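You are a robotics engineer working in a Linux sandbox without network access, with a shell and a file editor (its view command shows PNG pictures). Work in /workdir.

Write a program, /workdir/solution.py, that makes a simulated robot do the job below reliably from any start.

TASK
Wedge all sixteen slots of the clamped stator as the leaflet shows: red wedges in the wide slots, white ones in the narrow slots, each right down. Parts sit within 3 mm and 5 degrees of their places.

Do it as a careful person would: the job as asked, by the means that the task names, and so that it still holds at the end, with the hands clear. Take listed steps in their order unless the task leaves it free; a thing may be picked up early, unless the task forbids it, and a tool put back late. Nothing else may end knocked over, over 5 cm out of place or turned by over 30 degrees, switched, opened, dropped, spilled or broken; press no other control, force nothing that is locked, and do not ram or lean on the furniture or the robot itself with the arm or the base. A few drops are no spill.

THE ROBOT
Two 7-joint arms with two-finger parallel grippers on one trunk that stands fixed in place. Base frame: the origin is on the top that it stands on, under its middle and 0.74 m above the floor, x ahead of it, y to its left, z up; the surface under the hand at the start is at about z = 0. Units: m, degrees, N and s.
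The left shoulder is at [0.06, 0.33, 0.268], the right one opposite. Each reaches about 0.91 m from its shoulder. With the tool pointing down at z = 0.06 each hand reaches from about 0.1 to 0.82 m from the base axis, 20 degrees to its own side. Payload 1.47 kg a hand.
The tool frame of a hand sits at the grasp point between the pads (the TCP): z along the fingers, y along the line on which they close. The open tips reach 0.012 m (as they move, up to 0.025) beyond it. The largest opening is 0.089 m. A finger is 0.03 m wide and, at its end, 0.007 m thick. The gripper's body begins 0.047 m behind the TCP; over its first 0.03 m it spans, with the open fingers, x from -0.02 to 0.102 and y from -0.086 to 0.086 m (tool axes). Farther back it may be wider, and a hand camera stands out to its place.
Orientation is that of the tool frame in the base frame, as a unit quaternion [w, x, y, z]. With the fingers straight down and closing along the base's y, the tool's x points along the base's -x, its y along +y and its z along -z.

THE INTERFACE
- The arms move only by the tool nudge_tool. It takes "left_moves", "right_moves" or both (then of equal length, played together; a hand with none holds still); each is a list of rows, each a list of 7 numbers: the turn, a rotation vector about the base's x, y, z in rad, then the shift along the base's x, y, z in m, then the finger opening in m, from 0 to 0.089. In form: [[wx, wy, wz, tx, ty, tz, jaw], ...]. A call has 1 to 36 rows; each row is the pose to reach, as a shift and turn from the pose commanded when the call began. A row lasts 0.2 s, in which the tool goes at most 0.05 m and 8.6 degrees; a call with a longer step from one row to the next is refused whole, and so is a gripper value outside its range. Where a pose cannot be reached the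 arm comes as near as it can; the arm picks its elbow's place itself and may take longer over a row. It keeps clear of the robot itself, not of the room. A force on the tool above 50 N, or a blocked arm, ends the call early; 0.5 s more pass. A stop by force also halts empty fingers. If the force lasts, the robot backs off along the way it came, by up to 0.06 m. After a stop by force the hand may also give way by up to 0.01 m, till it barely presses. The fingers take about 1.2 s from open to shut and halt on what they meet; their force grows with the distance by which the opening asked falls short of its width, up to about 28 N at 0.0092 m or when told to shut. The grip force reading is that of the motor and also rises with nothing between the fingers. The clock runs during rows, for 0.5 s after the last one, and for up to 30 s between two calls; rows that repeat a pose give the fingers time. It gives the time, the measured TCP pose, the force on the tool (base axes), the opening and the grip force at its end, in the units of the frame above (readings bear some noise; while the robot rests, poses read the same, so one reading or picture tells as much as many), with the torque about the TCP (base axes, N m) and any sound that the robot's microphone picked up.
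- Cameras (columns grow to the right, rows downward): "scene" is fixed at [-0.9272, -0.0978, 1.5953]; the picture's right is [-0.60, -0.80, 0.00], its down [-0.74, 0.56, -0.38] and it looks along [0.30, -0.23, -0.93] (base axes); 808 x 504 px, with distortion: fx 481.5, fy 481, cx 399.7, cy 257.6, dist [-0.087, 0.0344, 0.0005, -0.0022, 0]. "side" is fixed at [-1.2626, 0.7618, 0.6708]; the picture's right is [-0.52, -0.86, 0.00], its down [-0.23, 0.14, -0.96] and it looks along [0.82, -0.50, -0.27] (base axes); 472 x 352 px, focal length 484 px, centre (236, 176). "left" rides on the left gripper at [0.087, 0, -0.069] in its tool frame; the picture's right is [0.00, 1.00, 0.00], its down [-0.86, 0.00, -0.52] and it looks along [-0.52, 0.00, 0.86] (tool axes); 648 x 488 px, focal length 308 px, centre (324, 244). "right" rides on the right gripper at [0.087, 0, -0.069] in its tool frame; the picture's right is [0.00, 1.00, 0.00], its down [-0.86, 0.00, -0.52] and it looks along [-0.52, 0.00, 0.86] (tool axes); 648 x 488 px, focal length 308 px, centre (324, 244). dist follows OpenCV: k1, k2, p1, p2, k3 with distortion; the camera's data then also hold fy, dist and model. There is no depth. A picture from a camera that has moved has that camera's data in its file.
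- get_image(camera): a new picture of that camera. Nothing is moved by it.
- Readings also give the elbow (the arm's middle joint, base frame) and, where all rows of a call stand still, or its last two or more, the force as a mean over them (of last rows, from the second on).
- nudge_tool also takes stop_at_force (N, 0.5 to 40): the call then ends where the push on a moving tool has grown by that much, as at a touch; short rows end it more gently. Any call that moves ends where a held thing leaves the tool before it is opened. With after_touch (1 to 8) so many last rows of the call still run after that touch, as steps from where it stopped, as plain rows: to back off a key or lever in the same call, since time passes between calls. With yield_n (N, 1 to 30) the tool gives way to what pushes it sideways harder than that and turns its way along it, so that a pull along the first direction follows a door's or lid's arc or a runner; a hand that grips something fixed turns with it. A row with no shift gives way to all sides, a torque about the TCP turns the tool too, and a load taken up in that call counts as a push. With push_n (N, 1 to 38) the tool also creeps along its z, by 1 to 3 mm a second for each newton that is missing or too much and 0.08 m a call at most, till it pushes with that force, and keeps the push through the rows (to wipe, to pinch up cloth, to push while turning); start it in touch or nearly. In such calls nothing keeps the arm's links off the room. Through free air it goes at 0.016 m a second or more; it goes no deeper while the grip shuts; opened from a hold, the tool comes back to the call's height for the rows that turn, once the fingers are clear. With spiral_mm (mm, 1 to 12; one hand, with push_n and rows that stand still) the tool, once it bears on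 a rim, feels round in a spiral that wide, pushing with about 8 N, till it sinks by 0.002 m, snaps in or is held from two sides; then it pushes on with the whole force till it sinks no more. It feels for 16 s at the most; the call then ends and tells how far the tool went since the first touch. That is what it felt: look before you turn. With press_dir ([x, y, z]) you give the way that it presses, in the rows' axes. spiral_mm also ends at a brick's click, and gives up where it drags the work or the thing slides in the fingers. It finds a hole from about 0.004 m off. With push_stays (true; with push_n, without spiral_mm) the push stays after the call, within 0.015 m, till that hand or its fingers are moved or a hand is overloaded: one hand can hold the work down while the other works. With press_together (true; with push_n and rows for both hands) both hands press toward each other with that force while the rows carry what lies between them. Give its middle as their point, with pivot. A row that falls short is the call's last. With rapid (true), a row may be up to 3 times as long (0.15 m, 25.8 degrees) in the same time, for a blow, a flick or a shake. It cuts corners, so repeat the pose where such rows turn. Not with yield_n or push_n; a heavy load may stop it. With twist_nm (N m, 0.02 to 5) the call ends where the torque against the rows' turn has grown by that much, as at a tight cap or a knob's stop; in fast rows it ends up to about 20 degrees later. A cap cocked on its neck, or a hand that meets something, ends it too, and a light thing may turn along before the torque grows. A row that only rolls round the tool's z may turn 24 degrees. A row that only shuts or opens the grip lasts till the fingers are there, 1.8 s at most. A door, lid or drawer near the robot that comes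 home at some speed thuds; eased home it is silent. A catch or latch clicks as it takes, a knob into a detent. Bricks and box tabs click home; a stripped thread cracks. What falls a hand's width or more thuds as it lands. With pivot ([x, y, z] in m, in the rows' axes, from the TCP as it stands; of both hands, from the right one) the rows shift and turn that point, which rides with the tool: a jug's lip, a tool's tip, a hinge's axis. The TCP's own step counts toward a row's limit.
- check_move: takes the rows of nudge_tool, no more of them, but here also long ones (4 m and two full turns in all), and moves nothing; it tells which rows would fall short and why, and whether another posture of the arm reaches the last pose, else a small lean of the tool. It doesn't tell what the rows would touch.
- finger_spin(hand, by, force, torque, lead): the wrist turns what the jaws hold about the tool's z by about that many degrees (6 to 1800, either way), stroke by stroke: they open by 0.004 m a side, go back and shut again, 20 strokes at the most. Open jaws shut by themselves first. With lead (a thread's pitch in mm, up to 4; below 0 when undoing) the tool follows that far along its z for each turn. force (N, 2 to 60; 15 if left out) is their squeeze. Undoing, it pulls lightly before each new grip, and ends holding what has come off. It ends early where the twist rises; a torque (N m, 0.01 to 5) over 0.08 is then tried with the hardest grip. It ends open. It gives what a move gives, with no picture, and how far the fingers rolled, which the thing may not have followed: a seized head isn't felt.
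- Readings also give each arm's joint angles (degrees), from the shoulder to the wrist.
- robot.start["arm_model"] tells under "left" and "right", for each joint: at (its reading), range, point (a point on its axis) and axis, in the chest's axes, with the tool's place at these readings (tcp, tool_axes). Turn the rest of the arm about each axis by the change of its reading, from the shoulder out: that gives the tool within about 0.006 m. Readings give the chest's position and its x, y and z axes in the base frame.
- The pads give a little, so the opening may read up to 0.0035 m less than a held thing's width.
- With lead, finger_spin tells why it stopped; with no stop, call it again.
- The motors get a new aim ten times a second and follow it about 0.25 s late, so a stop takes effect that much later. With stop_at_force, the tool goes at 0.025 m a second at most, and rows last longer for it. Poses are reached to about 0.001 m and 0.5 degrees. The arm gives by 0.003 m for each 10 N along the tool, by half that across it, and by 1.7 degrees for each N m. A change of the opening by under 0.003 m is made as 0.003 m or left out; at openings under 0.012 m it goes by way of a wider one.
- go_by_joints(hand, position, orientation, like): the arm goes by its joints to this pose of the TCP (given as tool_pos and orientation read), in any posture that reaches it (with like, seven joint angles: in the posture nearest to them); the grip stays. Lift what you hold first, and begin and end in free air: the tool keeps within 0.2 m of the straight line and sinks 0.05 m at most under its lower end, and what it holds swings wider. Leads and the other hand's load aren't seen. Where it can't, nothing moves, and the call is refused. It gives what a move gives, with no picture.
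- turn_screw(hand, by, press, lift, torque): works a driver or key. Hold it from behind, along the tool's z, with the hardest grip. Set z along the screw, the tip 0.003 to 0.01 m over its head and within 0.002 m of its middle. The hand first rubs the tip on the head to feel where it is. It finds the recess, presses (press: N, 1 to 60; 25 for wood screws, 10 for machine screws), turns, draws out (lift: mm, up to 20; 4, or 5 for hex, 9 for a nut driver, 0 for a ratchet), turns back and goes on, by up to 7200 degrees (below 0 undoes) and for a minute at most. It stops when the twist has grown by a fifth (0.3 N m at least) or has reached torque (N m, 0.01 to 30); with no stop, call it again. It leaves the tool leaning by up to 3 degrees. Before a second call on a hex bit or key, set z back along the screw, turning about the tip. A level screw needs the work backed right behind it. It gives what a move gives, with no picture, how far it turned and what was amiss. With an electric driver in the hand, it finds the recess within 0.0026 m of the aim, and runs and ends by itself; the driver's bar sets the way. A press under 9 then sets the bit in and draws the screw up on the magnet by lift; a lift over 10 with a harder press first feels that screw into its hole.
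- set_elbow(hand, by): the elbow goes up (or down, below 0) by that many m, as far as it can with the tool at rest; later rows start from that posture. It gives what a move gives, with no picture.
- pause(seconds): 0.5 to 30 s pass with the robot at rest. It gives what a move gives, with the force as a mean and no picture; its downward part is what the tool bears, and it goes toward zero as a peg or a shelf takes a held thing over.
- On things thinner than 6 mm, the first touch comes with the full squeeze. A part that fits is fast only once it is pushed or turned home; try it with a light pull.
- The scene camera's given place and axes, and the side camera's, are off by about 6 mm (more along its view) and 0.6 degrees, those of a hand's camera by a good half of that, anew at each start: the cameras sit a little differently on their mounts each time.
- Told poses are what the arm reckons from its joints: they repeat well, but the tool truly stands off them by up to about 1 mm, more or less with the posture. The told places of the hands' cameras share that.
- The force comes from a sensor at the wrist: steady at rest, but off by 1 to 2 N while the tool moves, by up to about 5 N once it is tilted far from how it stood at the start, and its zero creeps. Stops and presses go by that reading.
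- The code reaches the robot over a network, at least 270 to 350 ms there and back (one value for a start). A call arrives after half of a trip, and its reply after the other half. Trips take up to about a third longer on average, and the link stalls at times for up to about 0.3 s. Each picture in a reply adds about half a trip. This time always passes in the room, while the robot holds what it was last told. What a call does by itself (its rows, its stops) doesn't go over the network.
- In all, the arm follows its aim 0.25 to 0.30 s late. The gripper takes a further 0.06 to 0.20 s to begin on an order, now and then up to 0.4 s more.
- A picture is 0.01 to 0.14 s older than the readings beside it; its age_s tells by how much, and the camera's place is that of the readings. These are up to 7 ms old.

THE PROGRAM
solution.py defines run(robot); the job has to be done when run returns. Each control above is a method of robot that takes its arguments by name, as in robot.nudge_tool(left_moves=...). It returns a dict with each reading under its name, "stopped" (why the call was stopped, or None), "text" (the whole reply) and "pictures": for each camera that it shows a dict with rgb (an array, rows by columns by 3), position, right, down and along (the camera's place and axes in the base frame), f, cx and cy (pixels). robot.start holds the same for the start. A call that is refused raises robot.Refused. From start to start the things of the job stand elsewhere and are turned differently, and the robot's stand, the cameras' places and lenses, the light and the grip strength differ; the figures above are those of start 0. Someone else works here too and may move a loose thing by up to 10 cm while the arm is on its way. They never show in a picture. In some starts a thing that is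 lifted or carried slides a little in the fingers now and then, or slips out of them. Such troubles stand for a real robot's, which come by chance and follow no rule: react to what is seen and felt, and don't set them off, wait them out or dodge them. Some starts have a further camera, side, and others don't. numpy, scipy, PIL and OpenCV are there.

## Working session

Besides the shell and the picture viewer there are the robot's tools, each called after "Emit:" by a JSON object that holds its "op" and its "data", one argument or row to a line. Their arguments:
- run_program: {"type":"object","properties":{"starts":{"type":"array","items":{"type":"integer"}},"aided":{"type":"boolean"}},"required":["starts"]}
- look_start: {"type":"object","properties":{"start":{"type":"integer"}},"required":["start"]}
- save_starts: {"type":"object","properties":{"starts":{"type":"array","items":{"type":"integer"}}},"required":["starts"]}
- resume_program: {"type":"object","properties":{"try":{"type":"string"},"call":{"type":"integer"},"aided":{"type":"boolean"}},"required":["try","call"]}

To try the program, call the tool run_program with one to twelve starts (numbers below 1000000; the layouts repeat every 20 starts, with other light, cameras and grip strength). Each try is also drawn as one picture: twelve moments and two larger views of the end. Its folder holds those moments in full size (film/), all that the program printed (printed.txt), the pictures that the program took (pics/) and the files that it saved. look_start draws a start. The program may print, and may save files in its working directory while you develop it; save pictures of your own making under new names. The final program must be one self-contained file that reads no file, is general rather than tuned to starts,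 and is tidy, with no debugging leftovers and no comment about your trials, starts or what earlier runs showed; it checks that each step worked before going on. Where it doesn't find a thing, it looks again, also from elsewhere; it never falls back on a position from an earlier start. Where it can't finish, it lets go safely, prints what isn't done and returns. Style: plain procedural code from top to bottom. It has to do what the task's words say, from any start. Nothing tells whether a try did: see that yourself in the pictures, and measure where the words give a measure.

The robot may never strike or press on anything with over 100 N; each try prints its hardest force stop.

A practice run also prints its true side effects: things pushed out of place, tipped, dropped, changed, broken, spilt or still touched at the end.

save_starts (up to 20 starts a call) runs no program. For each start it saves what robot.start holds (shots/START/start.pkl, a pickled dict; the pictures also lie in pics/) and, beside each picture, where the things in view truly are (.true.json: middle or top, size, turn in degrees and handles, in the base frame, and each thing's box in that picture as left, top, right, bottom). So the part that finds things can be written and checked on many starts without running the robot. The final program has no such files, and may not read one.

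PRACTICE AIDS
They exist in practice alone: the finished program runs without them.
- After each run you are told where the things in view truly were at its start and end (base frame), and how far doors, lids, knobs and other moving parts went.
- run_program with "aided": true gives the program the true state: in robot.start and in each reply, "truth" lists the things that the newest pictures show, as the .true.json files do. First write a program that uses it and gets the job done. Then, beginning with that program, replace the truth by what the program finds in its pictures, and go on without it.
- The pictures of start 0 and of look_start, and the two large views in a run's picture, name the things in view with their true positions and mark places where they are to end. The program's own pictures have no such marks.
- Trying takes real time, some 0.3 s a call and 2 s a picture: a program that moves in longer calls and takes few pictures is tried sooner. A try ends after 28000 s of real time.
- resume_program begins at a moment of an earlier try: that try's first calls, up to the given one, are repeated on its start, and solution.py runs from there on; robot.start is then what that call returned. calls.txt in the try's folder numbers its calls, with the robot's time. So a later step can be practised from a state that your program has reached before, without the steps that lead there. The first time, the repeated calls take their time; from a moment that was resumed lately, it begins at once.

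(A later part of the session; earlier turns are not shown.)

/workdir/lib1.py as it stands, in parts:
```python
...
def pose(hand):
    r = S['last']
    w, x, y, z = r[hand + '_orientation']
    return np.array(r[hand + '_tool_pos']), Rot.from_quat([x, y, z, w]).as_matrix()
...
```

```bash
cd /workdir && cat > story <<'E'
#!/bin/bash
sed 's/head pan, tilt: \[[^]]*\]//' runs/$1/log.txt | awk '/DROP/{c=1} c' | grep -E "DROP|PRINT|plan|pick_up<|drag<|find_stray ->|out of reach|left the tool|hand_over ->|lay_down ->|truth|passed|[0-9]{2} N" | grep -v "look_round" | grep -vE "go_by|swing|travel<(pick_up|drag)" | awk '/truth/{ if ($0 ~ /, 0\.1[01][0-9]?\], [-0-9.]*, [0-9]\)/ || $0==last) next; last=$0} /pick_up</{n++; if(n%4==2||n%4==3) next} {print}' | sed -E 's/<fetch_stray//; s/<wedge_slots//; s/: the commanded pose.*//; s/; the commanded pose.*//; s/the force on the tool changed by as much as was asked/touch/; s/ \[-?[0-9]+(, -?[0-9]+){6}\]//; s/array//g; s/np.float64//g; s/([0-9]\.[0-9]{4})[0-9]+/\1/g; s/stopped in row [0-9]+ \([a-z]+ hand\)//; s/ +/ /g' | cut -c1-${2:-150}
E
./story 022_start21 | head -40; echo; ./story 022_start24 | head -60
```

```text
DROP red 0.9 [0.2717 0.0097 0.16 ]
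 truth [('wide', [0.357, -0.11, 0.002], -4.0, 90)]
 find_stray -> [ 0.3562 -0.1094 0.0014 -0.0762 -0.9971 0. ]
 plan 0 [] offset []
 plan_drag -> None
 find_stray -> [ 0.3565 -0.1097 0.0014 -0.0753 -0.9972 0. ]
 plan 0 [] offset []
 plan_drag -> None
 find_stray -> [ 0.3567 -0.1104 0.0014 0.0729 0.9973 0. ]
 plan 0 [] offset []
 plan_drag -> None
 find_stray -> [ 0.3566 -0.1099 0.0014 0.0692 0.9976 0. ]
 plan 0 [] offset []
 plan_drag -> None
 find_stray -> [ 0.3567 -0.1097 0.0014 -0.0756 -0.9971 0. ]
 plan 0 [] offset []
 plan_drag -> None
 find_stray -> [ 0.3566 -0.1103 0.0014 -0.072 -0.9974 0. ]
 plan 0 [] offset []
 plan_drag -> None
 find_stray -> [ 0.3567 -0.11 0.0014 0.0715 0.9974 0. ]
 plan 0 [] offset []
 plan_drag -> None
 find_stray -> None
 find_stray -> None
 find_stray -> None
 find_stray -> None
 find_stray -> None
 find_stray -> None
 find_stray -> [ 0.3516 -0.114 0.0152 -0.1833 0.8059 0.563 ]
 plan 0 [] offset []
 plan_drag -> None
 find_stray -> None
 find_stray -> None
DROP white 0.83 [ 0.2453 -0.0641 0.16 ]
 truth [('wide', [0.357, -0.11, 0.002], -4.0, 90), ('narr', [0.231, -0.153, 0.002], 126.0, 90)]
 find_stray -> [ 0.2307 -0.1533 0.0014 -0.8144 -0.5803 0. ]
 plan 1 [(([ 0.2215, -0.1624, 1.2381]), (0.0266), (-0.005))] offset [([ 0.012, -0.006])]
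969 2388.3 nudge l pick_up [0.2214, -0.1619, 0.0252] F [0.6, -0.8, 0.4] w 0.027 : touch
972 2393.7 nudge l pick_up [0.2209, -0.1617, 0.0349] F [0.6, -0.4, -0.3] w 0.027 

DROP red 0.92 [0.2224 0.109 0.16 ]
 truth [('wide', [0.244, 0.104, 0.084], 168.0, 90)]
106 255.7 nudge r take_wedge [0.2393, 0.2744, 0.0923] F [-0.6, 0.7, 0.0] w 0.0 : the held thing left the tool
 find_stray -> [ 0.2454 0.1045 0.0834 -0.2073 -0.9783 0. ]
 plan 195 [(([0.2485, 0.1217, 4.4991]), (0.0180), (0.077))] offset [([ 0.018, -0. ])]
182 463.3 nudge r pick_up [0.2487, 0.1221, 0.1075] F [-0.5, 0.3, 0.5] w 0.0176 : touch
185 469.3 nudge r pick_up [0.2486, 0.1221, 0.16] F [-0.4, 0.7, -0.5] w 0.0084 
 hand_over -> None
241 631.7 nudge l travel<insert_wedge<insert_wedge [0.2444, 0.0908, 0.1601] F [0.0, 0.0, -0.1] w 0.0 : the held thing left the tool
 truth [('narr', [0.227, 0.071, 0.028], -93.0, 90)]
DROP white 0.45 [ 0.1814 -0.0285 0.16 ]
 truth [('narr', [0.171, -0.058, 0.002], 138.0, 90), ('narr', [0.227, 0.071, 0.028], -93.0, 90)]
315 824.5 nudge l take_wedge [0.1527, -0.1492, 0.0924] F [0.3, -0.3, -0.1] w 0.0 : the held thing left the tool
 find_stray -> [ 0.1699 -0.0578 0.0014 0.6788 0.7343 0. ]
 plan 7 [(([ 0.162 , -0.0676, 1.1842]), (0.0258), (-0.005))] offset [([ 0.012 , -0.0038])]
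346 908.1 nudge l pick_up [0.1618, -0.0681, 0.0254] F [0.2, -0.3, 0.6] w 0.026 : touch
349 915.0 nudge l pick_up [0.1619, -0.0689, 0.1598] F [0.4, -0.1, -0.1] w 0.0 
 truth [('narr', [0.169, -0.062, 0.002], 157.0, 90), ('narr', [0.227, 0.071, 0.028], -93.0, 90)]
 find_stray -> [ 0.1684 -0.062 0.0014 0.3884 0.9215 0. ]
 plan 8 [(([ 0.1651, -0.0703, 1.1715]), (0.0160), (-0.005))] offset [([ 0.009, -0. ])]
369 967.0 nudge l pick_up [0.1684, -0.0618, 0.0255] F [0.5, 0.0, 0.8] w 0.0273 : touch
372 973.8 nudge l pick_up [0.1683, -0.0619, 0.1599] F [0.6, -0.2, -0.2] w 0.0059 
 lay_down -> None
 truth [('narr', [0.177, -0.141, 0.02], 150.0, 90), ('narr', [0.227, 0.071, 0.028], -93.0, 90)]
 find_stray -> [ 0.1767 -0.141 0.0194 -0.5009 -0.8655 0. ]
 plan 225 [(([ 0.1677, -0.1565, 1.044 ]), (0.0160), (0.0129))] offset [([0.018, 0. ])]
397 1040.6 nudge l pick_up [0.1677, -0.1569, 0.0435] F [0.5, -0.3, 0.4] w 0.0161 : touch
400 1047.4 nudge l pick_up [0.167, -0.1569, 0.1604] F [0.4, -0.1, -0.2] w 0.0059 
 hand_over -> None
 truth [('narr', [0.246, 0.091, 0.11], 146.0, 180), ('narr', [0.227, 0.071, 0.028], -93.0, 90)]
 truth [('narr', [0.246, 0.091, 0.052], 146.0, 180), ('narr', [0.227, 0.071, 0.028], -93.0, 90)]
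 find_stray -> [ 0.2263 0.0717 0.0274 0.9963 -0.0859 0. ]
 plan 0 [] offset []
 plan 4 [(([ 0.228 , 0.0659, -0.0618]), (0.0120), (0.0209))] offset [([-0.009, 0. ])]
 plan 12 [(([ 0.2227, 0.0627, -0.0618]), (0.0120), (0.0209))] offset [([0., 0.])]
 plan 4 [(([ 0.2266, 0.0535, -0.0618]), (0.0120), (0.0209))] offset [([-0.009, -0. ])]
 plan 18 [(([ 0.2277, 0.0614, -0.0618]), (0.0160), (0.0209))] offset [([0., 0.])]
 plan 2 [(([ 0.2277, 0.0514, -0.0618]), 0.012, (0.0209))] offset [([0., 0.])]
 plan 10 [(([ 0.2327, 0.0627, -0.0618]), (0.0120), (0.0209))] offset [([0., 0.])]
 plan_drag -> (([0.2277, 0.0714, 0. ]), (0.0273), ([-0. , -0.01, 0. ]))
465 1231.4 nudge r drag<make_room [0.2276, 0.0711, 0.0537] F [0.3, 1.3, -0.1] w 0.0 : touch
466 1232.7 nudge r drag<make_room [0.2274, 0.0715, 0.0535] F [0.5, 1.2, 2.3] w 0.0 
467 1234.8 nudge r drag<make_room [0.2274, 0.0592, 0.0534] F [0.7, 2.0, 2.5] w 0.0 
468 1236.4 nudge r drag<make_room [0.2273, 0.0589, 0.1602] F [0.2, 1.2, -0.2] w 0.0 
 truth [('narr', [0.246, 0.091, 0.052], 146.0, 180), ('narr', [0.227, 0.059, 0.028], -90.0, 90)]
 find_stray -> [ 0.2255 0.0592 0.0274 -1. -0.0045 0. ]
 plan 19 [(([ 0.2268, 0.059 , -0.0027]), (0.0160), (0.0209))] offset [([0., 0.])]
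511 1352.4 nudge r pick_up [0.2273, 0.0592, 0.0515] F [0.1, 0.6, 0.5] w 0.0165 : touch
514 1359.2 nudge r pick_up [0.2272, 0.0595, 0.1599] F [0.2, 1.2, -0.2] w 0.0059 
 lay_down -> None
 truth [('narr', [0.246, 0.091, 0.052], 146.0, 180), ('narr', [0.243, 0.248, 0.02], 30.0, 90)]
 find_stray -> [ 0.2437 0.2464 0.0224 0.4331 -0.8932 0.1209]
 plan 192 [(([ 0.2351, 0.264 , -1.0566]), (0.0160), (0.0129))] offset [([ 0.018, -0. ])]
562 1495.0 nudge r pick_up [0.2352, 0.2643, 0.0436] F [0.8, 1.1, 0.3] w 0.0156 : touch
565 1501.7 nudge r pick_up [0.2351, 0.2641, 0.1604] F [0.8, 0.8, -0.5] w 0.0 : the held thing left the tool
 truth [('narr', [0.246, 0.091, 0.052], 146.0, 180), ('narr', [0.243, 0.25, 0.02], 31.0, 90)]
 find_stray -> [ 0.2439 0.2506 0.0194 -0.5152 0.8571 0. ]
 plan 186 [(([ 0.2344, 0.2653, -1.0309]), (0.0160), (0.0129))] offset [([ 0.018, -0. ])]
609 1621.7 nudge r pick_up [0.2349, 0.2657, 0.0434] F [0.9, 0.9, -0.3] w 0.0123 : touch
612 1628.1 nudge r pick_up [0.2345, 0.2655, 0.1599] F [1.1, 0.8, -0.5] w 0.0059 
```

```bash
cd /workdir && ./story 022_start25 | head -90
```

```text
DROP red 1.0 [0.3179 0.0469 0.16 ]
 truth [('wide', [0.318, 0.013, 0.028], 177.0, 90)]
 find_stray -> [ 0.3176 0.013 0.0274 -0.0448 -0.999 0. ]
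 plan 1 [(([ 0.3173, 0.0117, -1.6098]), (0.0120), (0.0209))] offset [([0., 0.])]
168 431.6 nudge r pick_up [0.3183, 0.012, 0.0537] F [1.1, -0.2, 0.5] w 0.012 : touch
171 437.6 nudge r pick_up [0.317, 0.012, 0.1608] F [0.0, -0.2, 0.1] w 0.0 
 find_stray -> [ 0.3174 0.0124 0.0274 -0.0423 -0.9991 0. ]
 plan 1 [(([ 0.3174, 0.0133, -1.6097]), (0.0120), (0.0209))] offset [([0., 0.])]
199 506.0 nudge r pick_up [0.3178, 0.0133, 0.0538] F [1.4, 0.4, 0.9] w 0.0112 : touch
202 512.2 nudge r pick_up [0.3173, 0.013, 0.1599] F [0.4, 0.2, 0.2] w 0.0 
 truth [('wide', [0.317, 0.013, 0.028], 178.0, 90)]
 find_stray -> [ 0.3169 0.0127 0.0274 -0.0315 -0.9995 0. ]
 plan 1 [(([ 0.3168, 0.0132, -1.597 ]), 0.012, (0.0209))] offset [([0., 0.])]
 plan 6 [(([ 0.3268, 0.0132, -1.597 ]), (0.0139), (0.0209))] offset [([0., 0.])]
 plan 0 [] offset []
 plan 8 [(([ 0.3252, 0.0092, -1.597 ]), (0.0179), (0.0209))] offset [([-0.009, 0. ])]
 plan 0 [] offset []
 plan 0 [] offset []
 plan 4 [(([ 0.3218, 0.0045, -1.597 ]), (0.0139), (0.0209))] offset [([0., 0.])]
 plan 9 [(([ 0.3255, 0.0082, -1.597 ]), (0.0180), (0.0209))] offset [([0., 0.])]
 plan 1 [(([ 0.3344, 0.0122, -1.597 ]), 0.012, (0.0209))] offset [([ 0.009, -0. ])]
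 plan_drag -> (([0.3168, 0.0132, 0. ]), (0.0273), ([ 0.0087, -0.005 , 0. ]))
254 643.8 nudge r drag<make_room [0.3169, 0.0132, 0.0536] F [0.4, -0.2, 0.7] w 0.0 : touch
255 645.0 nudge r drag<make_room [0.3168, 0.0133, 0.0535] F [-0.3, -0.8, 2.5] w 0.0 
256 646.8 nudge r drag<make_room [0.3272, 0.0071, 0.0532] F [-1.1, -0.1, 3.5] w 0.0 
257 648.4 nudge r drag<make_room [0.3271, 0.0071, 0.1597] F [0.3, -0.3, 0.3] w 0.0 
 truth [('wide', [0.325, 0.009, 0.028], 178.0, 90)]
 find_stray -> [ 0.325 0.0099 0.0274 -0.034 -0.9994 0. ]
 plan 10 [(([ 0.3249, 0.0085, -1.6045]), (0.0180), (0.0209))] offset [([0., 0.])]
309 773.7 nudge r pick_up [0.3251, 0.0079, 0.0523] F [-0.6, -0.3, 0.4] w 0.0232 : touch
312 779.0 nudge r pick_up [0.3255, 0.0082, 0.0607] F [0.2, -0.4, -0.1] w 0.0228 
313 781.4 nudge r pick_up [0.326, 0.0082, 0.1601] F [0.1, -0.4, -0.4] w 0.0228 
 truth [('wide', [0.326, 0.008, 0.028], 175.0, 90)]
 find_stray -> [ 0.3265 0.0094 0.0274 -0.0772 -0.997 0. ]
 plan 7 [(([ 0.3264, 0.0083, -1.6492]), (0.0140), (0.0209))] offset [([0., 0.])]
367 910.9 nudge r pick_up [0.3261, 0.0088, 0.0611] F [0.3, 0.1, 0.2] w 0.0 : the held thing left the tool
368 912.7 nudge r pick_up [0.3262, 0.009, 0.0613] F [0.4, 0.1, 0.2] w 0.0249 
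 truth [('wide', [0.327, 0.009, 0.028], 177.0, 90)]
 find_stray -> [ 0.3193 0.0217 0.0455 -0.2797 0.613 0.7389]
 plan 6 [(([ 0.3267, 0.0076, -1.6087]), (0.0140), (0.0209))] offset [([0., 0.])]
422 1042.8 nudge r pick_up [0.327, 0.0079, 0.0513] F [0.8, 0.1, 0.3] w 0.0084 
423 1045.1 nudge r pick_up [0.3268, 0.0077, 0.0715] F [0.3, 0.0, 0.2] w 0.0084 
 lay_down -> None
 truth [('wide', [0.203, 0.19, 0.02], -150.0, 90)]
 find_stray -> [ 0.2026 0.191 0.0194 0.4934 -0.8698 0. ]
 plan 213 [(([ 0.194 , 0.2062, -1.0472]), (0.0180), (0.0129))] offset [([ 0.018, -0. ])]
450 1116.7 nudge r pick_up [0.1943, 0.2064, 0.0433] F [0.3, 0.4, 0.5] w 0.0084 
451 1118.9 nudge r pick_up [0.1945, 0.206, 0.0632] F [0.7, 0.3, 0.1] w 0.0084 
 hand_over -> None
DROP white 0.78 [ 0.3177 -0.0202 0.16 ]
 truth [('narr', [0.336, 0.001, 0.029], -136.0, 90)]
 find_stray -> [ 0.3353 0.0009 0.0304 -0.7397 -0.6616 0.1228]
 plan 0 [] offset []
 plan 10 [(([ 0.3254, 0.0059, -2.388 ]), (0.0120), (0.0211))] offset [([-0.009, 0. ])]
 plan 12 [(([0.3283, 0.0084, 0.7536]), (0.0120), (0.0209))] offset [([0., 0.])]
 plan 4 [(([0.3197, 0.0134, 0.7536]), (0.0120), (0.0209))] offset [([0., 0.])]
 plan 4 [(([0.327 , 0.0034, 0.7536]), (0.0120), (0.0209))] offset [([0., 0.])]
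 plan 0 [] offset []
 plan 0 [] offset []
 plan 0 [] offset []
 plan_drag -> (([0.337 , 0.0034, 0.7854]), (0.0308), ([-0.0087, 0.005 , 0. ]))
630 1592.0 nudge l drag<make_room [0.3363, 0.0029, 0.0557] F [-0.1, 1.5, 0.7] w 0.0 : touch
631 1593.2 nudge l drag<make_room [0.3365, 0.0027, 0.0556] F [-0.3, 1.8, 2.2] w 0.0 
632 1595.0 nudge l drag<make_room [0.3257, 0.0089, 0.0541] F [-0.2, 1.2, -0.5] w 0.0 
633 1596.6 nudge l drag<make_room [0.3256, 0.0093, 0.1599] F [-0.2, 1.4, -0.6] w 0.0 
 truth [('narr', [0.334, 0.002, 0.028], -45.0, 90)]
 find_stray -> [ 0.333 0.0015 0.0274 -0.7214 -0.6925 0. ]
 plan 0 [] offset []
 plan 12 [(([0.3294, 0.0118, 0.7631]), (0.0120), (0.0209))] offset [([0., 0.])]
 plan 20 [(([0.3258, 0.0081, 0.7631]), (0.0160), (0.0209))] offset [([0., 0.])]
 plan 2 [(([0.3171, 0.0131, 0.7631]), 0.012, (0.0209))] offset [([0., 0.])]
 plan 8 [(([0.3244, 0.0031, 0.7631]), (0.0120), (0.0209))] offset [([0., 0.])]
 plan 2 [(([0.3323, 0.0044, 0.7631]), 0.012, (0.0209))] offset [([-0.009, 0. ])]
 plan_drag -> (([0.3344, 0.0031, 0. ]), (0.0273), ([-0.0087, 0.005 , 0. ]))
661 1672.9 nudge l drag<make_room [0.3341, 0.0034, 0.0526] F [-0.6, 1.3, 0.7] w 0.0 : touch
662 1674.1 nudge l drag<make_room [0.3343, 0.0032, 0.0526] F [-0.3, 1.1, 2.2] w 0.0 
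663 1675.9 nudge l drag<make_room [0.3243, 0.009, 0.0525] F [1.0, 0.6, 2.1] w 0.0 
664 1677.5 nudge l drag<make_room [0.3229, 0.009, 0.1593] F [-0.3, 1.3, -0.5] w 0.0 
 truth [('narr', [0.326, 0.007, 0.028], -45.0, 90)]
 find_stray -> [ 0.3258 0.0078 0.0274 -0.7164 -0.6977 0. ]
 plan 18 [(([0.3255, 0.0073, 0.7603]), (0.0160), (0.0209))] offset [([-0., -0.])]
 plan 2 [(([0.329 , 0.0011, 3.9019]), 0.012, (0.0209))] offset [([-0.009, 0. ])]
 plan 6 [(([0.319 , 0.0111, 3.9019]), (0.0120), (0.0209))] offset [([-0.009, 0. ])]
 plan 4 [(([0.3205, 0.016 , 0.7603]), (0.0120), (0.0209))] offset [([0., 0.])]
 plan 2 [(([0.3169, 0.0123, 0.7603]), 0.012, (0.0209))] offset [([0., 0.])]
 plan 6 [(([0.3221, 0.0135, 0.7603]), (0.0120), (0.0209))] offset [([-0.009, 0. ])]
 plan 0 [] offset []
 plan 0 [] offset []
 plan_drag -> (([0.3255, 0.0073, 0. ]), (0.0273), ([0. , 0.01, 0. ]))
716 1815.2 nudge l drag<make_room [0.3254, 0.0074, 0.0526] F [-0.4, 1.3, 0.7] w 0.0 : touch
```

```bash
cd /workdir && ./lg 022_start25 "image|spot" 230 | grep -E "^(30[89]|31[0-3]|36[3-9]) "; ./lg 022_start21 "image|spot" 230 | grep -E "^(96[89]|97[0-3]) "; grep -h "pick_up<" runs/022_*/log.txt | grep -v travel | grep -B2 -A1 "w 0.0 " | wc -l;  grep -h "pick_up<" runs/022_*/log.txt | grep -v travel | wc -l
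```

```text
308 768.2 nudge r travel<pick_up<fetch_stray [0.3247, 0.0083, 0.1602] F [0.4, -0.1, 0.0] w 0.0236 [30, -2, 21, 131, 1, 51, -16]  
309 773.7 nudge r pick_up<fetch_stray [0.3251, 0.0079, 0.0523] F [-0.6, -0.3, 0.4] w 0.0232 [30, 11, 20, 137, -7, 32, -10] stopped in row 24 (right hand): the force on the tool changed by as much as was asked; the commanded pose n
310 776.1 nudge r pick_up<fetch_stray [0.3251, 0.0083, 0.0532] F [0.3, 0.2, 2.4] w 0.0 [30, 11, 20, 137, -7, 32, -10]  
311 777.2 nudge r pick_up<fetch_stray [0.3255, 0.0081, 0.0606] F [0.3, -0.1, 0.2] w 0.0 [30, 10, 21, 136, -6, 34, -11] stopped in row 3 (right hand): the held thing left the tool; the commanded pose is now the measured one 
312 779.0 nudge r pick_up<fetch_stray [0.3255, 0.0082, 0.0607] F [0.2, -0.4, -0.1] w 0.0228 [30, 10, 20, 136, -6, 34, -11]  
313 781.4 nudge r pick_up<fetch_stray [0.326, 0.0082, 0.1601] F [0.1, -0.4, -0.4] w 0.0228 [29, -2, 22, 131, 1, 50, -16]  
364 902.6 nudge r travel<pick_up<fetch_stray [0.3258, 0.008, 0.1603] F [0.1, 0.1, 0.2] w 0.0249 [33, -2, 18, 131, 0, 50, -53]  
365 908.0 nudge r pick_up<fetch_stray [0.3264, 0.0087, 0.0534] F [-0.1, -0.4, 1.0] w 0.0249 [38, 10, 13, 136, -5, 32, -49] stopped in row 23 (right hand): the force on the tool changed by as much as was asked; the commanded pose n
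366 909.9 nudge r pick_up<fetch_stray [0.3264, 0.0086, 0.0535] F [0.6, -0.5, 0.7] w 0.0 [38, 10, 13, 136, -5, 32, -49]  
367 910.9 nudge r pick_up<fetch_stray [0.3261, 0.0088, 0.0611] F [0.3, 0.1, 0.2] w 0.0 [38, 9, 13, 136, -4, 33, -49] stopped in row 3 (right hand): the held thing left the tool; the commanded pose is now the measured one 
368 912.7 nudge r pick_up<fetch_stray [0.3262, 0.009, 0.0613] F [0.4, 0.1, 0.2] w 0.0249 [38, 9, 13, 136, -4, 34, -49]  
369 915.1 nudge r pick_up<fetch_stray [0.3266, 0.0087, 0.1598] F [0.7, 0.0, 0.0] w 0.0249 [37, -2, 14, 131, 0, 50, -53]  
968 2381.5 nudge l travel<pick_up<fetch_stray [0.2213, -0.1629, 0.16] F [0.7, -0.5, -0.1] w 0.027 [56, 13, 16, 112, -4, 54, -33]  
969 2388.3 nudge l pick_up<fetch_stray [0.2214, -0.1619, 0.0252] F [0.6, -0.8, 0.4] w 0.027 [60, 27, 11, 117, -9, 36, -30] stopped in row 30 (left hand): the force on the tool changed by as much as was asked; the commanded pose no
970 2390.5 nudge l pick_up<fetch_stray [0.222, -0.1628, 0.0275] F [1.1, -1.5, 3.5] w 0.0 [60, 27, 11, 117, -9, 36, -30]  
971 2391.8 nudge l pick_up<fetch_stray [0.221, -0.1619, 0.0351] F [0.5, -0.4, -0.7] w 0.0 [60, 26, 12, 117, -9, 37, -30] stopped in row 3 (left hand): the held thing left the tool; the commanded pose is now the measured one 
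972 2393.7 nudge l pick_up<fetch_stray [0.2209, -0.1617, 0.0349] F [0.6, -0.4, -0.3] w 0.027 [60, 26, 12, 117, -9, 37, -30]  
973 2396.6 nudge l pick_up<fetch_stray [0.2208, -0.162, 0.1598] F [0.6, -0.7, -0.3] w 0.027 [57, 13, 15, 112, -4, 54, -33]  
47
197
```

```bash
cd /workdir && wc -l main.py && sed -n 1,380p main.py
```

```text
1068 main.py
"""Wedge the sixteen slots of the clamped stator: the red wedges first, then the white ones."""
import cv2
import numpy as np
from scipy.optimize import least_squares
from scipy.spatial.transform import Rotation

# The parts (m). Slots count anticlockwise and come in pairs, wide and narrow by turns.
FACE_Z = 0.070
FLOOR_Z = 0.026
BORE = 0.03285
LIP = 0.03585
NECK = 0.00116
SLOT_RADIUS = 0.0372
SLOT_ANGLES = np.radians(11.25 + 22.5 * np.arange(16))
SLOT_COLOURS = ['red' if k % 4 in (0, 3) else 'white' for k in range(16)]
SLOT_HALF_WIDTH = {'red': 0.0043, 'white': 0.0031}
PLATE_HALF = np.array([0.072, 0.097])
PLATE_Z = 0.018
WINDING_Z = 0.082
WEDGE_LENGTH = 0.052
WEDGE_THICKNESS = 0.0028
WEDGE_WIDTH = {'red': 0.008, 'white': 0.006}
BLOCK_HALF = np.array([0.035, 0.070])
BLOCK_Z = 0.018
POCKETS = np.array([[x, y] for y in (-0.054, -0.018, 0.018, 0.054) for x in (-0.019, 0.019)])

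# The hand and the heights of its TCP (m).
FINGER_REACH = 0.0245
OPEN, AJAR, SHUT = 0.089, 0.018, 0.0
BASE_ROOM = 0.14
TURNING_ROOM = 0.23
OWN_ROOM = 0.33
PARK_Z = 0.40
SURVEY_Z = 0.30
CARRY_Z = 0.160
PEEK_Z = 0.100
GRASP_Z = 0.062
END_GRIP = 0.018
MEETING = np.array([0.34, 0.0, 0.28])
UP = np.array([0.0, 0.0, 1.0])

# A finger's underside: its half width, the distance out from its pad, and the height over its tip (m).
FINGER_SHAPE = ((0.015, 0.0, 0.0), (0.015, 0.007, 0.0), (0.015, 0.011, 0.012), (0.014, 0.016, 0.045),
                (0.012, 0.022, 0.052), (0.012, 0.030, 0.057), (0.012, 0.042, 0.059), (0.012, 0.053, 0.061))

# The underside of the gripper's body and camera: ahead, aside, and the height over the fingertips (m).
BODY_SHAPE = np.array([(x, y, 0.066) for x in np.linspace(-0.035, 0.024, 6) for y in np.linspace(-0.063, 0.063, 11)]
                      + [(x, y, 0.070) for x in np.linspace(-0.11, -0.05, 5) for y in np.linspace(-0.025, 0.025, 4)])

# Where a wedge's tip feels for its slot: outward and sideways of where it is seen (mm).
SEARCH = ((0, 0), (0, 2), (0, -2), (1, 0), (-1, 0), (0, 4), (0, -4), (1, 2.5), (-1, 2.5), (1, -2.5), (-1, -2.5),
          (2, 0), (-2, 0), (0, 6.5), (0, -6.5))

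# Layers of a picture, as weights on the logarithms of its red, green and blue.
LAYERS = {'blue': (0, 0, 1), 'warm': (1, 0, -1), 'copper': (1, -1, 0), 'ruby': (1, -2, 1)}
WEDGE_LAYER = {'red': 'ruby', 'white': 'blue'}


class Trouble(Exception):
    """A step has failed."""


# ---------------------------------------------------------------- geometry

def turn(angle):
    """The rotation by an angle about the vertical."""
    return Rotation.from_rotvec(angle * UP).as_matrix()


def attitude(angles):
    """The tool's axes: fingers down, then rolled, pitched about the closing line and yawed."""
    return Rotation.from_euler('ZYX', angles).as_matrix() @ np.diag([-1.0, 1.0, -1.0])


def angles_of(rot, yaw):
    """The yaw, pitch and roll of the tool's axes, with the yaw within half a turn of a given one."""
    angles = Rotation.from_matrix(rot @ np.diag([-1.0, 1.0, -1.0])).as_euler('ZYX')
    angles[0] = yaw + (angles[0] - yaw + np.pi) % (2 * np.pi) - np.pi
    return angles


def at(point, z):
    return np.array([point[0], point[1], z])


def place(pose, xy, z):
    """Points given in the flat frame pose = (x, y, yaw), in the base frame at the height z."""
    xy = np.asarray(xy, float)
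    c, s = np.cos(pose[2]), np.sin(pose[2])
    x, y = pose[0] + c * xy[..., 0] - s * xy[..., 1], pose[1] + s * xy[..., 0] + c * xy[..., 1]
    return np.stack([x, y, z + np.zeros_like(x)], -1)


def local(pose, points):
    """The flat coordinates of base-frame points in the frame pose = (x, y, yaw)."""
    return (np.asarray(points)[..., :2] - pose[:2]) @ turn(pose[2])[:2, :2]


def heading(angle):
    return np.array([np.cos(angle), np.sin(angle), 0.0])


def keep_off(point, centre, radius):
    """The point, pushed out to a flat distance from the centre if it is nearer than that."""
    beyond = at(point - centre, 0.0)
    return point + beyond * max(radius / np.linalg.norm(beyond) - 1, 0)


def wrist_offset(arm, point, yaw):
    """How far a yaw is turned, from 0 to a full turn, from the way in which the arm reaches for the point."""
    return arm['side'] * (yaw - np.arctan2(*(point[:2] - arm['shoulder'][:2])[::-1])) % (2 * np.pi)


def wrist_yaw(arm, point, yaw):
    """This yaw, give or take full turns, as the wrist can reach it at the point."""
    return np.arctan2(*(point[:2] - arm['shoulder'][:2])[::-1]) + arm['side'] * wrist_offset(arm, point, yaw)


def handy_yaw(arm, yaw):
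    """Of the two yaws that put the jaws on the same line, the one that suits this arm's wrist."""
    middle = arm['side'] * np.radians(60)
    return middle + (yaw - middle + np.pi / 2) % np.pi - np.pi / 2


# ---------------------------------------------------------------- moving

def read(arm, reply):
    name = arm['name']
    w, x, y, z = reply[name + '_orientation']
    arm['pos'] = np.array(reply[name + '_tool_pos'])
    arm['rot'] = Rotation.from_quat([x, y, z, w]).as_matrix()
    arm['width'] = reply[name + '_width']
    arm['force'] = np.array(reply[name + '_ft_force'])


def new_arm(robot, name, side):
    shoulder = at(robot.start['arm_model'][name]['point'][0], 0.0)
    arm = {'name': name, 'side': side, 'shoulder': shoulder, 'other': shoulder * [1, -1, 1],
           'jaw': OPEN, 'parked': False, 'mount': np.zeros(6), 'colour': None, 'block': None,
           'pockets': list(range(8)), 'failed': [], 'shifted': False, 'eased': False,
           'pocket': None, 'hang': None, 'offset': (0, 0)}
    read(arm, robot.start)
    arm['aim'], arm['angles'] = arm['pos'], angles_of(arm['rot'], 0.0)
    return arm


def finger_reach(opening):
    return FINGER_REACH - 0.011 * (opening / OPEN) ** 3


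def holding(arm):
    return arm['jaw'] == SHUT and arm['width'] > 0.001


def move(robot, arm, *stops, step=0.04, rest=1, touch=None):
    """Go through the stops: each is a jaw opening, a point, or a point with the tool's angles.
    Gives why the hand was stopped, or None."""
    state, rows = np.array([*arm['aim'], *arm['angles'], arm['jaw']]), []
    for stop in stops:
        goal = np.array([*stop, *state[len(stop):]] if np.ndim(stop) else [*state[:6], stop])
        change = goal - state
        count = np.ceil(max(np.linalg.norm(change[:3]) / step, np.linalg.norm(change[3:6]) / np.radians(7.5),
                            float(change[6] != 0)))
        rows += [state + change * k / count for k in np.arange(1, count + 1)] + [goal] * bool(count)
        state = goal
    rows += [state] * (rest - 1)
    options = {} if touch is None else {'stop_at_force': touch}
    while rows:
        batch = rows[:next((k for k, row in enumerate(rows[:36]) if np.abs(row[3:6] - arm['angles']).sum() > 2.9), 36)]
        back = attitude(arm['angles']).T
        moves = [[*Rotation.from_matrix(attitude(row[3:6]) @ back).as_rotvec(), *(row[:3] - arm['aim']), row[6]]
                 for row in batch]
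        reply = robot.nudge_tool(**{arm['name'] + '_moves': np.array(moves).tolist()}, **options)
        read(arm, reply)
        arm['aim'], arm['angles'], arm['jaw'] = batch[-1][:3], batch[-1][3:6], batch[-1][6]
        if reply['stopped'] or np.linalg.norm(arm['pos'] - arm['aim']) > 0.008:
            arm['aim'], arm['angles'] = arm['pos'], angles_of(arm['rot'], arm['angles'][0])
            return reply['stopped'] or 'out of reach'
        rows = rows[len(batch):]
    if np.linalg.norm(arm['force']) < 2.0:
        arm['aim'] = arm['aim'] + 0.2 * (arm['pos'] - arm['aim'])
        arm['angles'] = arm['angles'] + 0.2 * (angles_of(arm['rot'], arm['angles'][0]) - arm['angles'])
    return None


def travel(robot, arm, goal, angles, jaw=None, clear=CARRY_Z):
    """Rise to a clear height, go across and come down on the goal. Near the other arm's base the
    hand moves straight and does not turn."""
    height = max(clear, goal[2], arm['aim'][2])
    stops = [at(arm['aim'], height), arm['jaw'] if jaw is None else jaw]
    for end, turned in ((arm['aim'], arm['angles']), (goal, angles)):
        stops.append([*keep_off(at(end, height), arm['other'], TURNING_ROOM), *turned])
    loaded = holding(arm)
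    stopped = move(robot, arm, *stops, at(goal, height), goal, rest=2)
    if stopped and loaded == holding(arm):
        raise Trouble(f"the {arm['name']} arm was stopped on its way ({stopped})")


def swing(robot, arm, *bearings):
    """Raise the hand and swing the arm, elbow up, through these bearings in degrees to its own side."""
    move(robot, arm, at(arm['aim'], PARK_Z))
    for bearing in bearings:
        angle = arm['side'] * np.radians(bearing)
        angles = np.array([angle + arm['side'] * np.radians(60), 0, 0])
        goal = at(arm['shoulder'] + 0.43 * heading(angle), PARK_Z)
        x, y, z, w = Rotation.from_matrix(attitude(angles)).as_quat()
        try:
            read(arm, robot.go_by_joints(hand=arm['name'], position=goal.tolist(), orientation=[w, x, y, z],
                                         like=[-bearing, -10, 0, 105, 0, 85, -120]))
        except robot.Refused as refusal:
            raise Trouble(f"the {arm['name']} arm cannot swing round ({refusal})")
        arm['aim'], arm['angles'] = arm['pos'], angles_of(arm['rot'], angles[0])


def park(robot, arm):
    """Take the arm round to the back, where its shoulder leaves the other one most room."""
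    if not arm['parked']:
        swing(robot, arm, 0, 80, 160)
        arm['parked'] = True


def unpark(robot, arm):
    """Bring the arm to the front in its roomiest posture, from the back or from wherever it has got to."""
    swing(robot, arm, *((80, 0) if arm['parked'] else (0,)))
    arm['parked'] = False


def take_over(robot, arms, arm, afresh=False):
    """Leave the bench to this arm, and put it first among the arms."""
    arms.sort(key=lambda other: other is not arm)
    park(robot, arms[1])
    if arm['parked'] or afresh:
        unpark(robot, arm)
        travel(robot, arm, at(arm['stator'], CARRY_Z + 0.02), (0, 0, 0))


# ---------------------------------------------------------------- pictures

def remount(view, mount):
    """The view with the camera's shift and turn on its mount applied to its told pose."""
    axes = view['told_axes']
    return dict(view, pos=view['told_pos'] + axes @ mount[:3],
                axes=axes @ Rotation.from_rotvec(mount[3:]).as_matrix())


def project(view, points):
    seen = (np.asarray(points) - view['pos']) @ view['axes']
    return view['centre'] + view['f'] * seen[..., :2] / np.maximum(seen[..., 2:], 1e-3)


def sample(view, layer, points):
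    """A layer of the view at points in the base frame; zero outside the picture."""
    pixels = project(view, points).astype(np.float32)
    count = pixels.size // 2
    grid = np.resize(pixels, (count // 1024 + 1, 1024, 2))
    depth = view[layer].shape[2:]
    values = cv2.remap(view[layer], grid, None, cv2.INTER_LINEAR)
    return values.reshape(-1, *depth)[:count].reshape(pixels.shape[:-1] + depth)


def finger_mask(view, arm):
    """One where the picture shows the room, zero where it shows the hand's own fingers."""
    free = np.ones(view['grey'].shape, np.uint8)
    half, tip = arm['width'] / 2, finger_reach(arm['width'])
    for sign in (-1, 1):
        for inner, outer, back, front in ((-0.002, 0.010, -0.045, tip + 0.003),
                                          (0.0, 0.016, -0.045, tip - 0.018),
                                          (0.0, 0.040, -0.060, tip - 0.036)):
            box = [[x, sign * (half + y), z] for x in (-0.018, 0.018) for y in (inner, outer) for z in (back, front)]
            outline = cv2.convexHull(project(view, arm['pos'] + box @ arm['rot'].T).astype(np.int32))
            cv2.fillConvexPoly(free, outline, 0)
    free[[0, -1], :] = free[:, [0, -1]] = 0
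    return free.astype(np.float32)


def make_view(picture, arm):
    rgb = picture['rgb']
    centre = np.array([picture['cx'], picture['cy']]) - 0.5
    if picture.get('dist') is not None:
        lens = np.array([[picture['f'], 0, centre[0]], [0, picture.get('fy', picture['f']), centre[1]], [0, 0, 1]])
        ideal = np.array([[picture['f'], 0, centre[0]], [0, picture['f'], centre[1]], [0, 0, 1]])
        rgb = cv2.undistort(rgb, lens, np.asarray(picture['dist'], float), None, ideal)
    soft = cv2.GaussianBlur(rgb.astype(np.float32), (0, 0), 0.7)
    logs = np.log(soft + 8)
    axes = np.stack([picture['right'], picture['down'], picture['along']], 1)
    view = {'told_pos': np.array(picture['position']), 'told_axes': Rotation.from_matrix(axes).as_matrix(),
            'f': picture['f'], 'centre': centre, 'grey': np.sqrt(soft.mean(2)), 'colour': logs}
    for layer, weights in LAYERS.items():
        view[layer] = logs @ np.float32(weights)
    view = remount(view, arm['mount'])
    view['free'] = finger_mask(view, arm)
    return view


def look(robot, arm):
    return make_view(robot.get_image(camera=arm['name'])['pictures'][arm['name']], arm)


def ground(middle, half, pitch, z):
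    """A level square grid of points; rows run along x, columns along y."""
    steps = np.arange(-round(half / pitch), round(half / pitch) + 1) * pitch
    x, y = np.meshgrid(middle[0] + steps, middle[1] + steps, indexing='ij')
    return np.stack([x, y, np.full_like(x, z)], -1)


def correlate(image, kernel):
    return cv2.filter2D(image.astype(np.float32), -1, kernel.astype(np.float32), borderType=cv2.BORDER_CONSTANT)


def find_edges(view, layer, points, normals, reach, least):
    """Near each point, the pixel where the layer rises most along the normal, the edge's normal
    in the picture, and a weight that is zero where no edge shows."""
    shifts = np.linspace(-reach, reach, 31)
    line = points[:, None] + shifts[:, None] * normals[:, None]
    span = 0.8 * np.linalg.norm(points - view['pos'], axis=1)[:, None, None] / view['f'] * normals[:, None]
    rise = sample(view, layer, line + span) - sample(view, layer, line - span)
    rise = np.linalg.norm(rise, axis=2) if rise.ndim == 3 else rise
    best, where = rise.max(1), rise.argmax(1)
    crest = np.clip(rise - 0.7 * best[:, None], 0, None) + 1e-12
    found = points + (crest @ shifts / crest.sum(1))[:, None] * normals
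    along = project(view, points + 1e-4 * np.cross(normals, UP)) - project(view, points)
    across = along[:, ::-1] * [-1, 1] / np.linalg.norm(along, axis=1)[:, None]
    visible = sample(view, 'free', line).min(1) > 0.99
    weights = visible * (best > least) * (where > 0) * (where < 30) * np.clip(best / (5 * least), 0, 1)
    return project(view, found), across, weights, visible


def fit_outline(view, layer, outline, pose, reaches, least, loose, within=0.9):
    """Fit pose = (x, y, yaw, z) so that the outline lies on the picture's edges; only the entries
    listed in loose change. Gives the pose, the share of the outline that fits, and those edges."""
    pose = np.array(pose, float)
    for reach in reaches:
        points = place(pose, outline[:, :2], pose[3] + outline[:, 2])
        normals = place([0, 0, pose[2]], outline[:, 3:5], 0.0)
        pixels, across, weights, visible = find_edges(view, layer, points, normals, reach, least)
        if np.count_nonzero(weights) < 20:
            return pose, 0.0, None

        def misses(trial):
            return ((project(view, place(trial, outline[:, :2], trial[3] + outline[:, 2])) - pixels) * across).sum(1)

        for _ in range(4):
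            miss = misses(pose)
            slopes = np.stack([(misses(pose + 1e-5 * np.eye(4)[k]) - miss) / 1e-5 for k in loose], 1)
            weighted = slopes.T * weights / (1 + (miss / (500 * reach)) ** 2)
            pose[loose] -= np.linalg.solve(weighted @ slopes + 1e-3 * np.eye(len(loose)), weighted @ miss)
    good = (weights > 0) & (np.abs(misses(pose)) < within)
    return pose, good.sum() / max(visible.sum(), len(outline) / 3), (outline[good], pixels[good], across[good])


# ---------------------------------------------------------------- the stator

def stator_outline(filled=()):
    """Edge points of the teeth, as (x, y, z, normal toward the steel)."""
    rows = []
    for k, angle in enumerate(SLOT_ANGLES):
        out, side = heading(angle), heading(angle + np.pi / 2)
        half = SLOT_HALF_WIDTH[SLOT_COLOURS[k]]
        for arc in angle + np.radians(np.linspace(4, 18.5, 9)):
            rows.append([*(BORE * heading(arc)), *heading(arc)[:2]])
        for sign in (-1, 1):
            for depth in (0.0009, 0.0015, 0.0021):
                rows.append([*((BORE + depth) * out + sign * NECK * side), *(sign * side[:2])])
            if k not in filled:
                for offset in np.arange(0.002, half - 0.0005, 0.0006):
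                    rows.append([*(LIP * out + sign * offset * side), *(-out[:2])])
                for depth in (0.0009, 0.0015):
                    rows.append([*((LIP + depth) * out + sign * half * side), *(sign * side[:2])])
    return np.array(rows)


def spot_winding(views):
    """The middle of the copper ring that all the views agree on, or None."""
    grid = ground([0.33, 0.0], 0.40, 0.002, FACE_Z + 0.008)
    radius = np.linalg.norm(ground([0, 0], 0.076, 0.002, 0.0), axis=-1)
    ring = (radius > 0.047) & (radius < 0.056)
    rest = (radius < 0.030) | ((radius > 0.066) & (radius < 0.076))
    scores = []
    for view in views:
        copper = np.clip((sample(view, 'copper', grid) - np.median(view['copper']) - 0.15) / 0.15, 0, 1)
```

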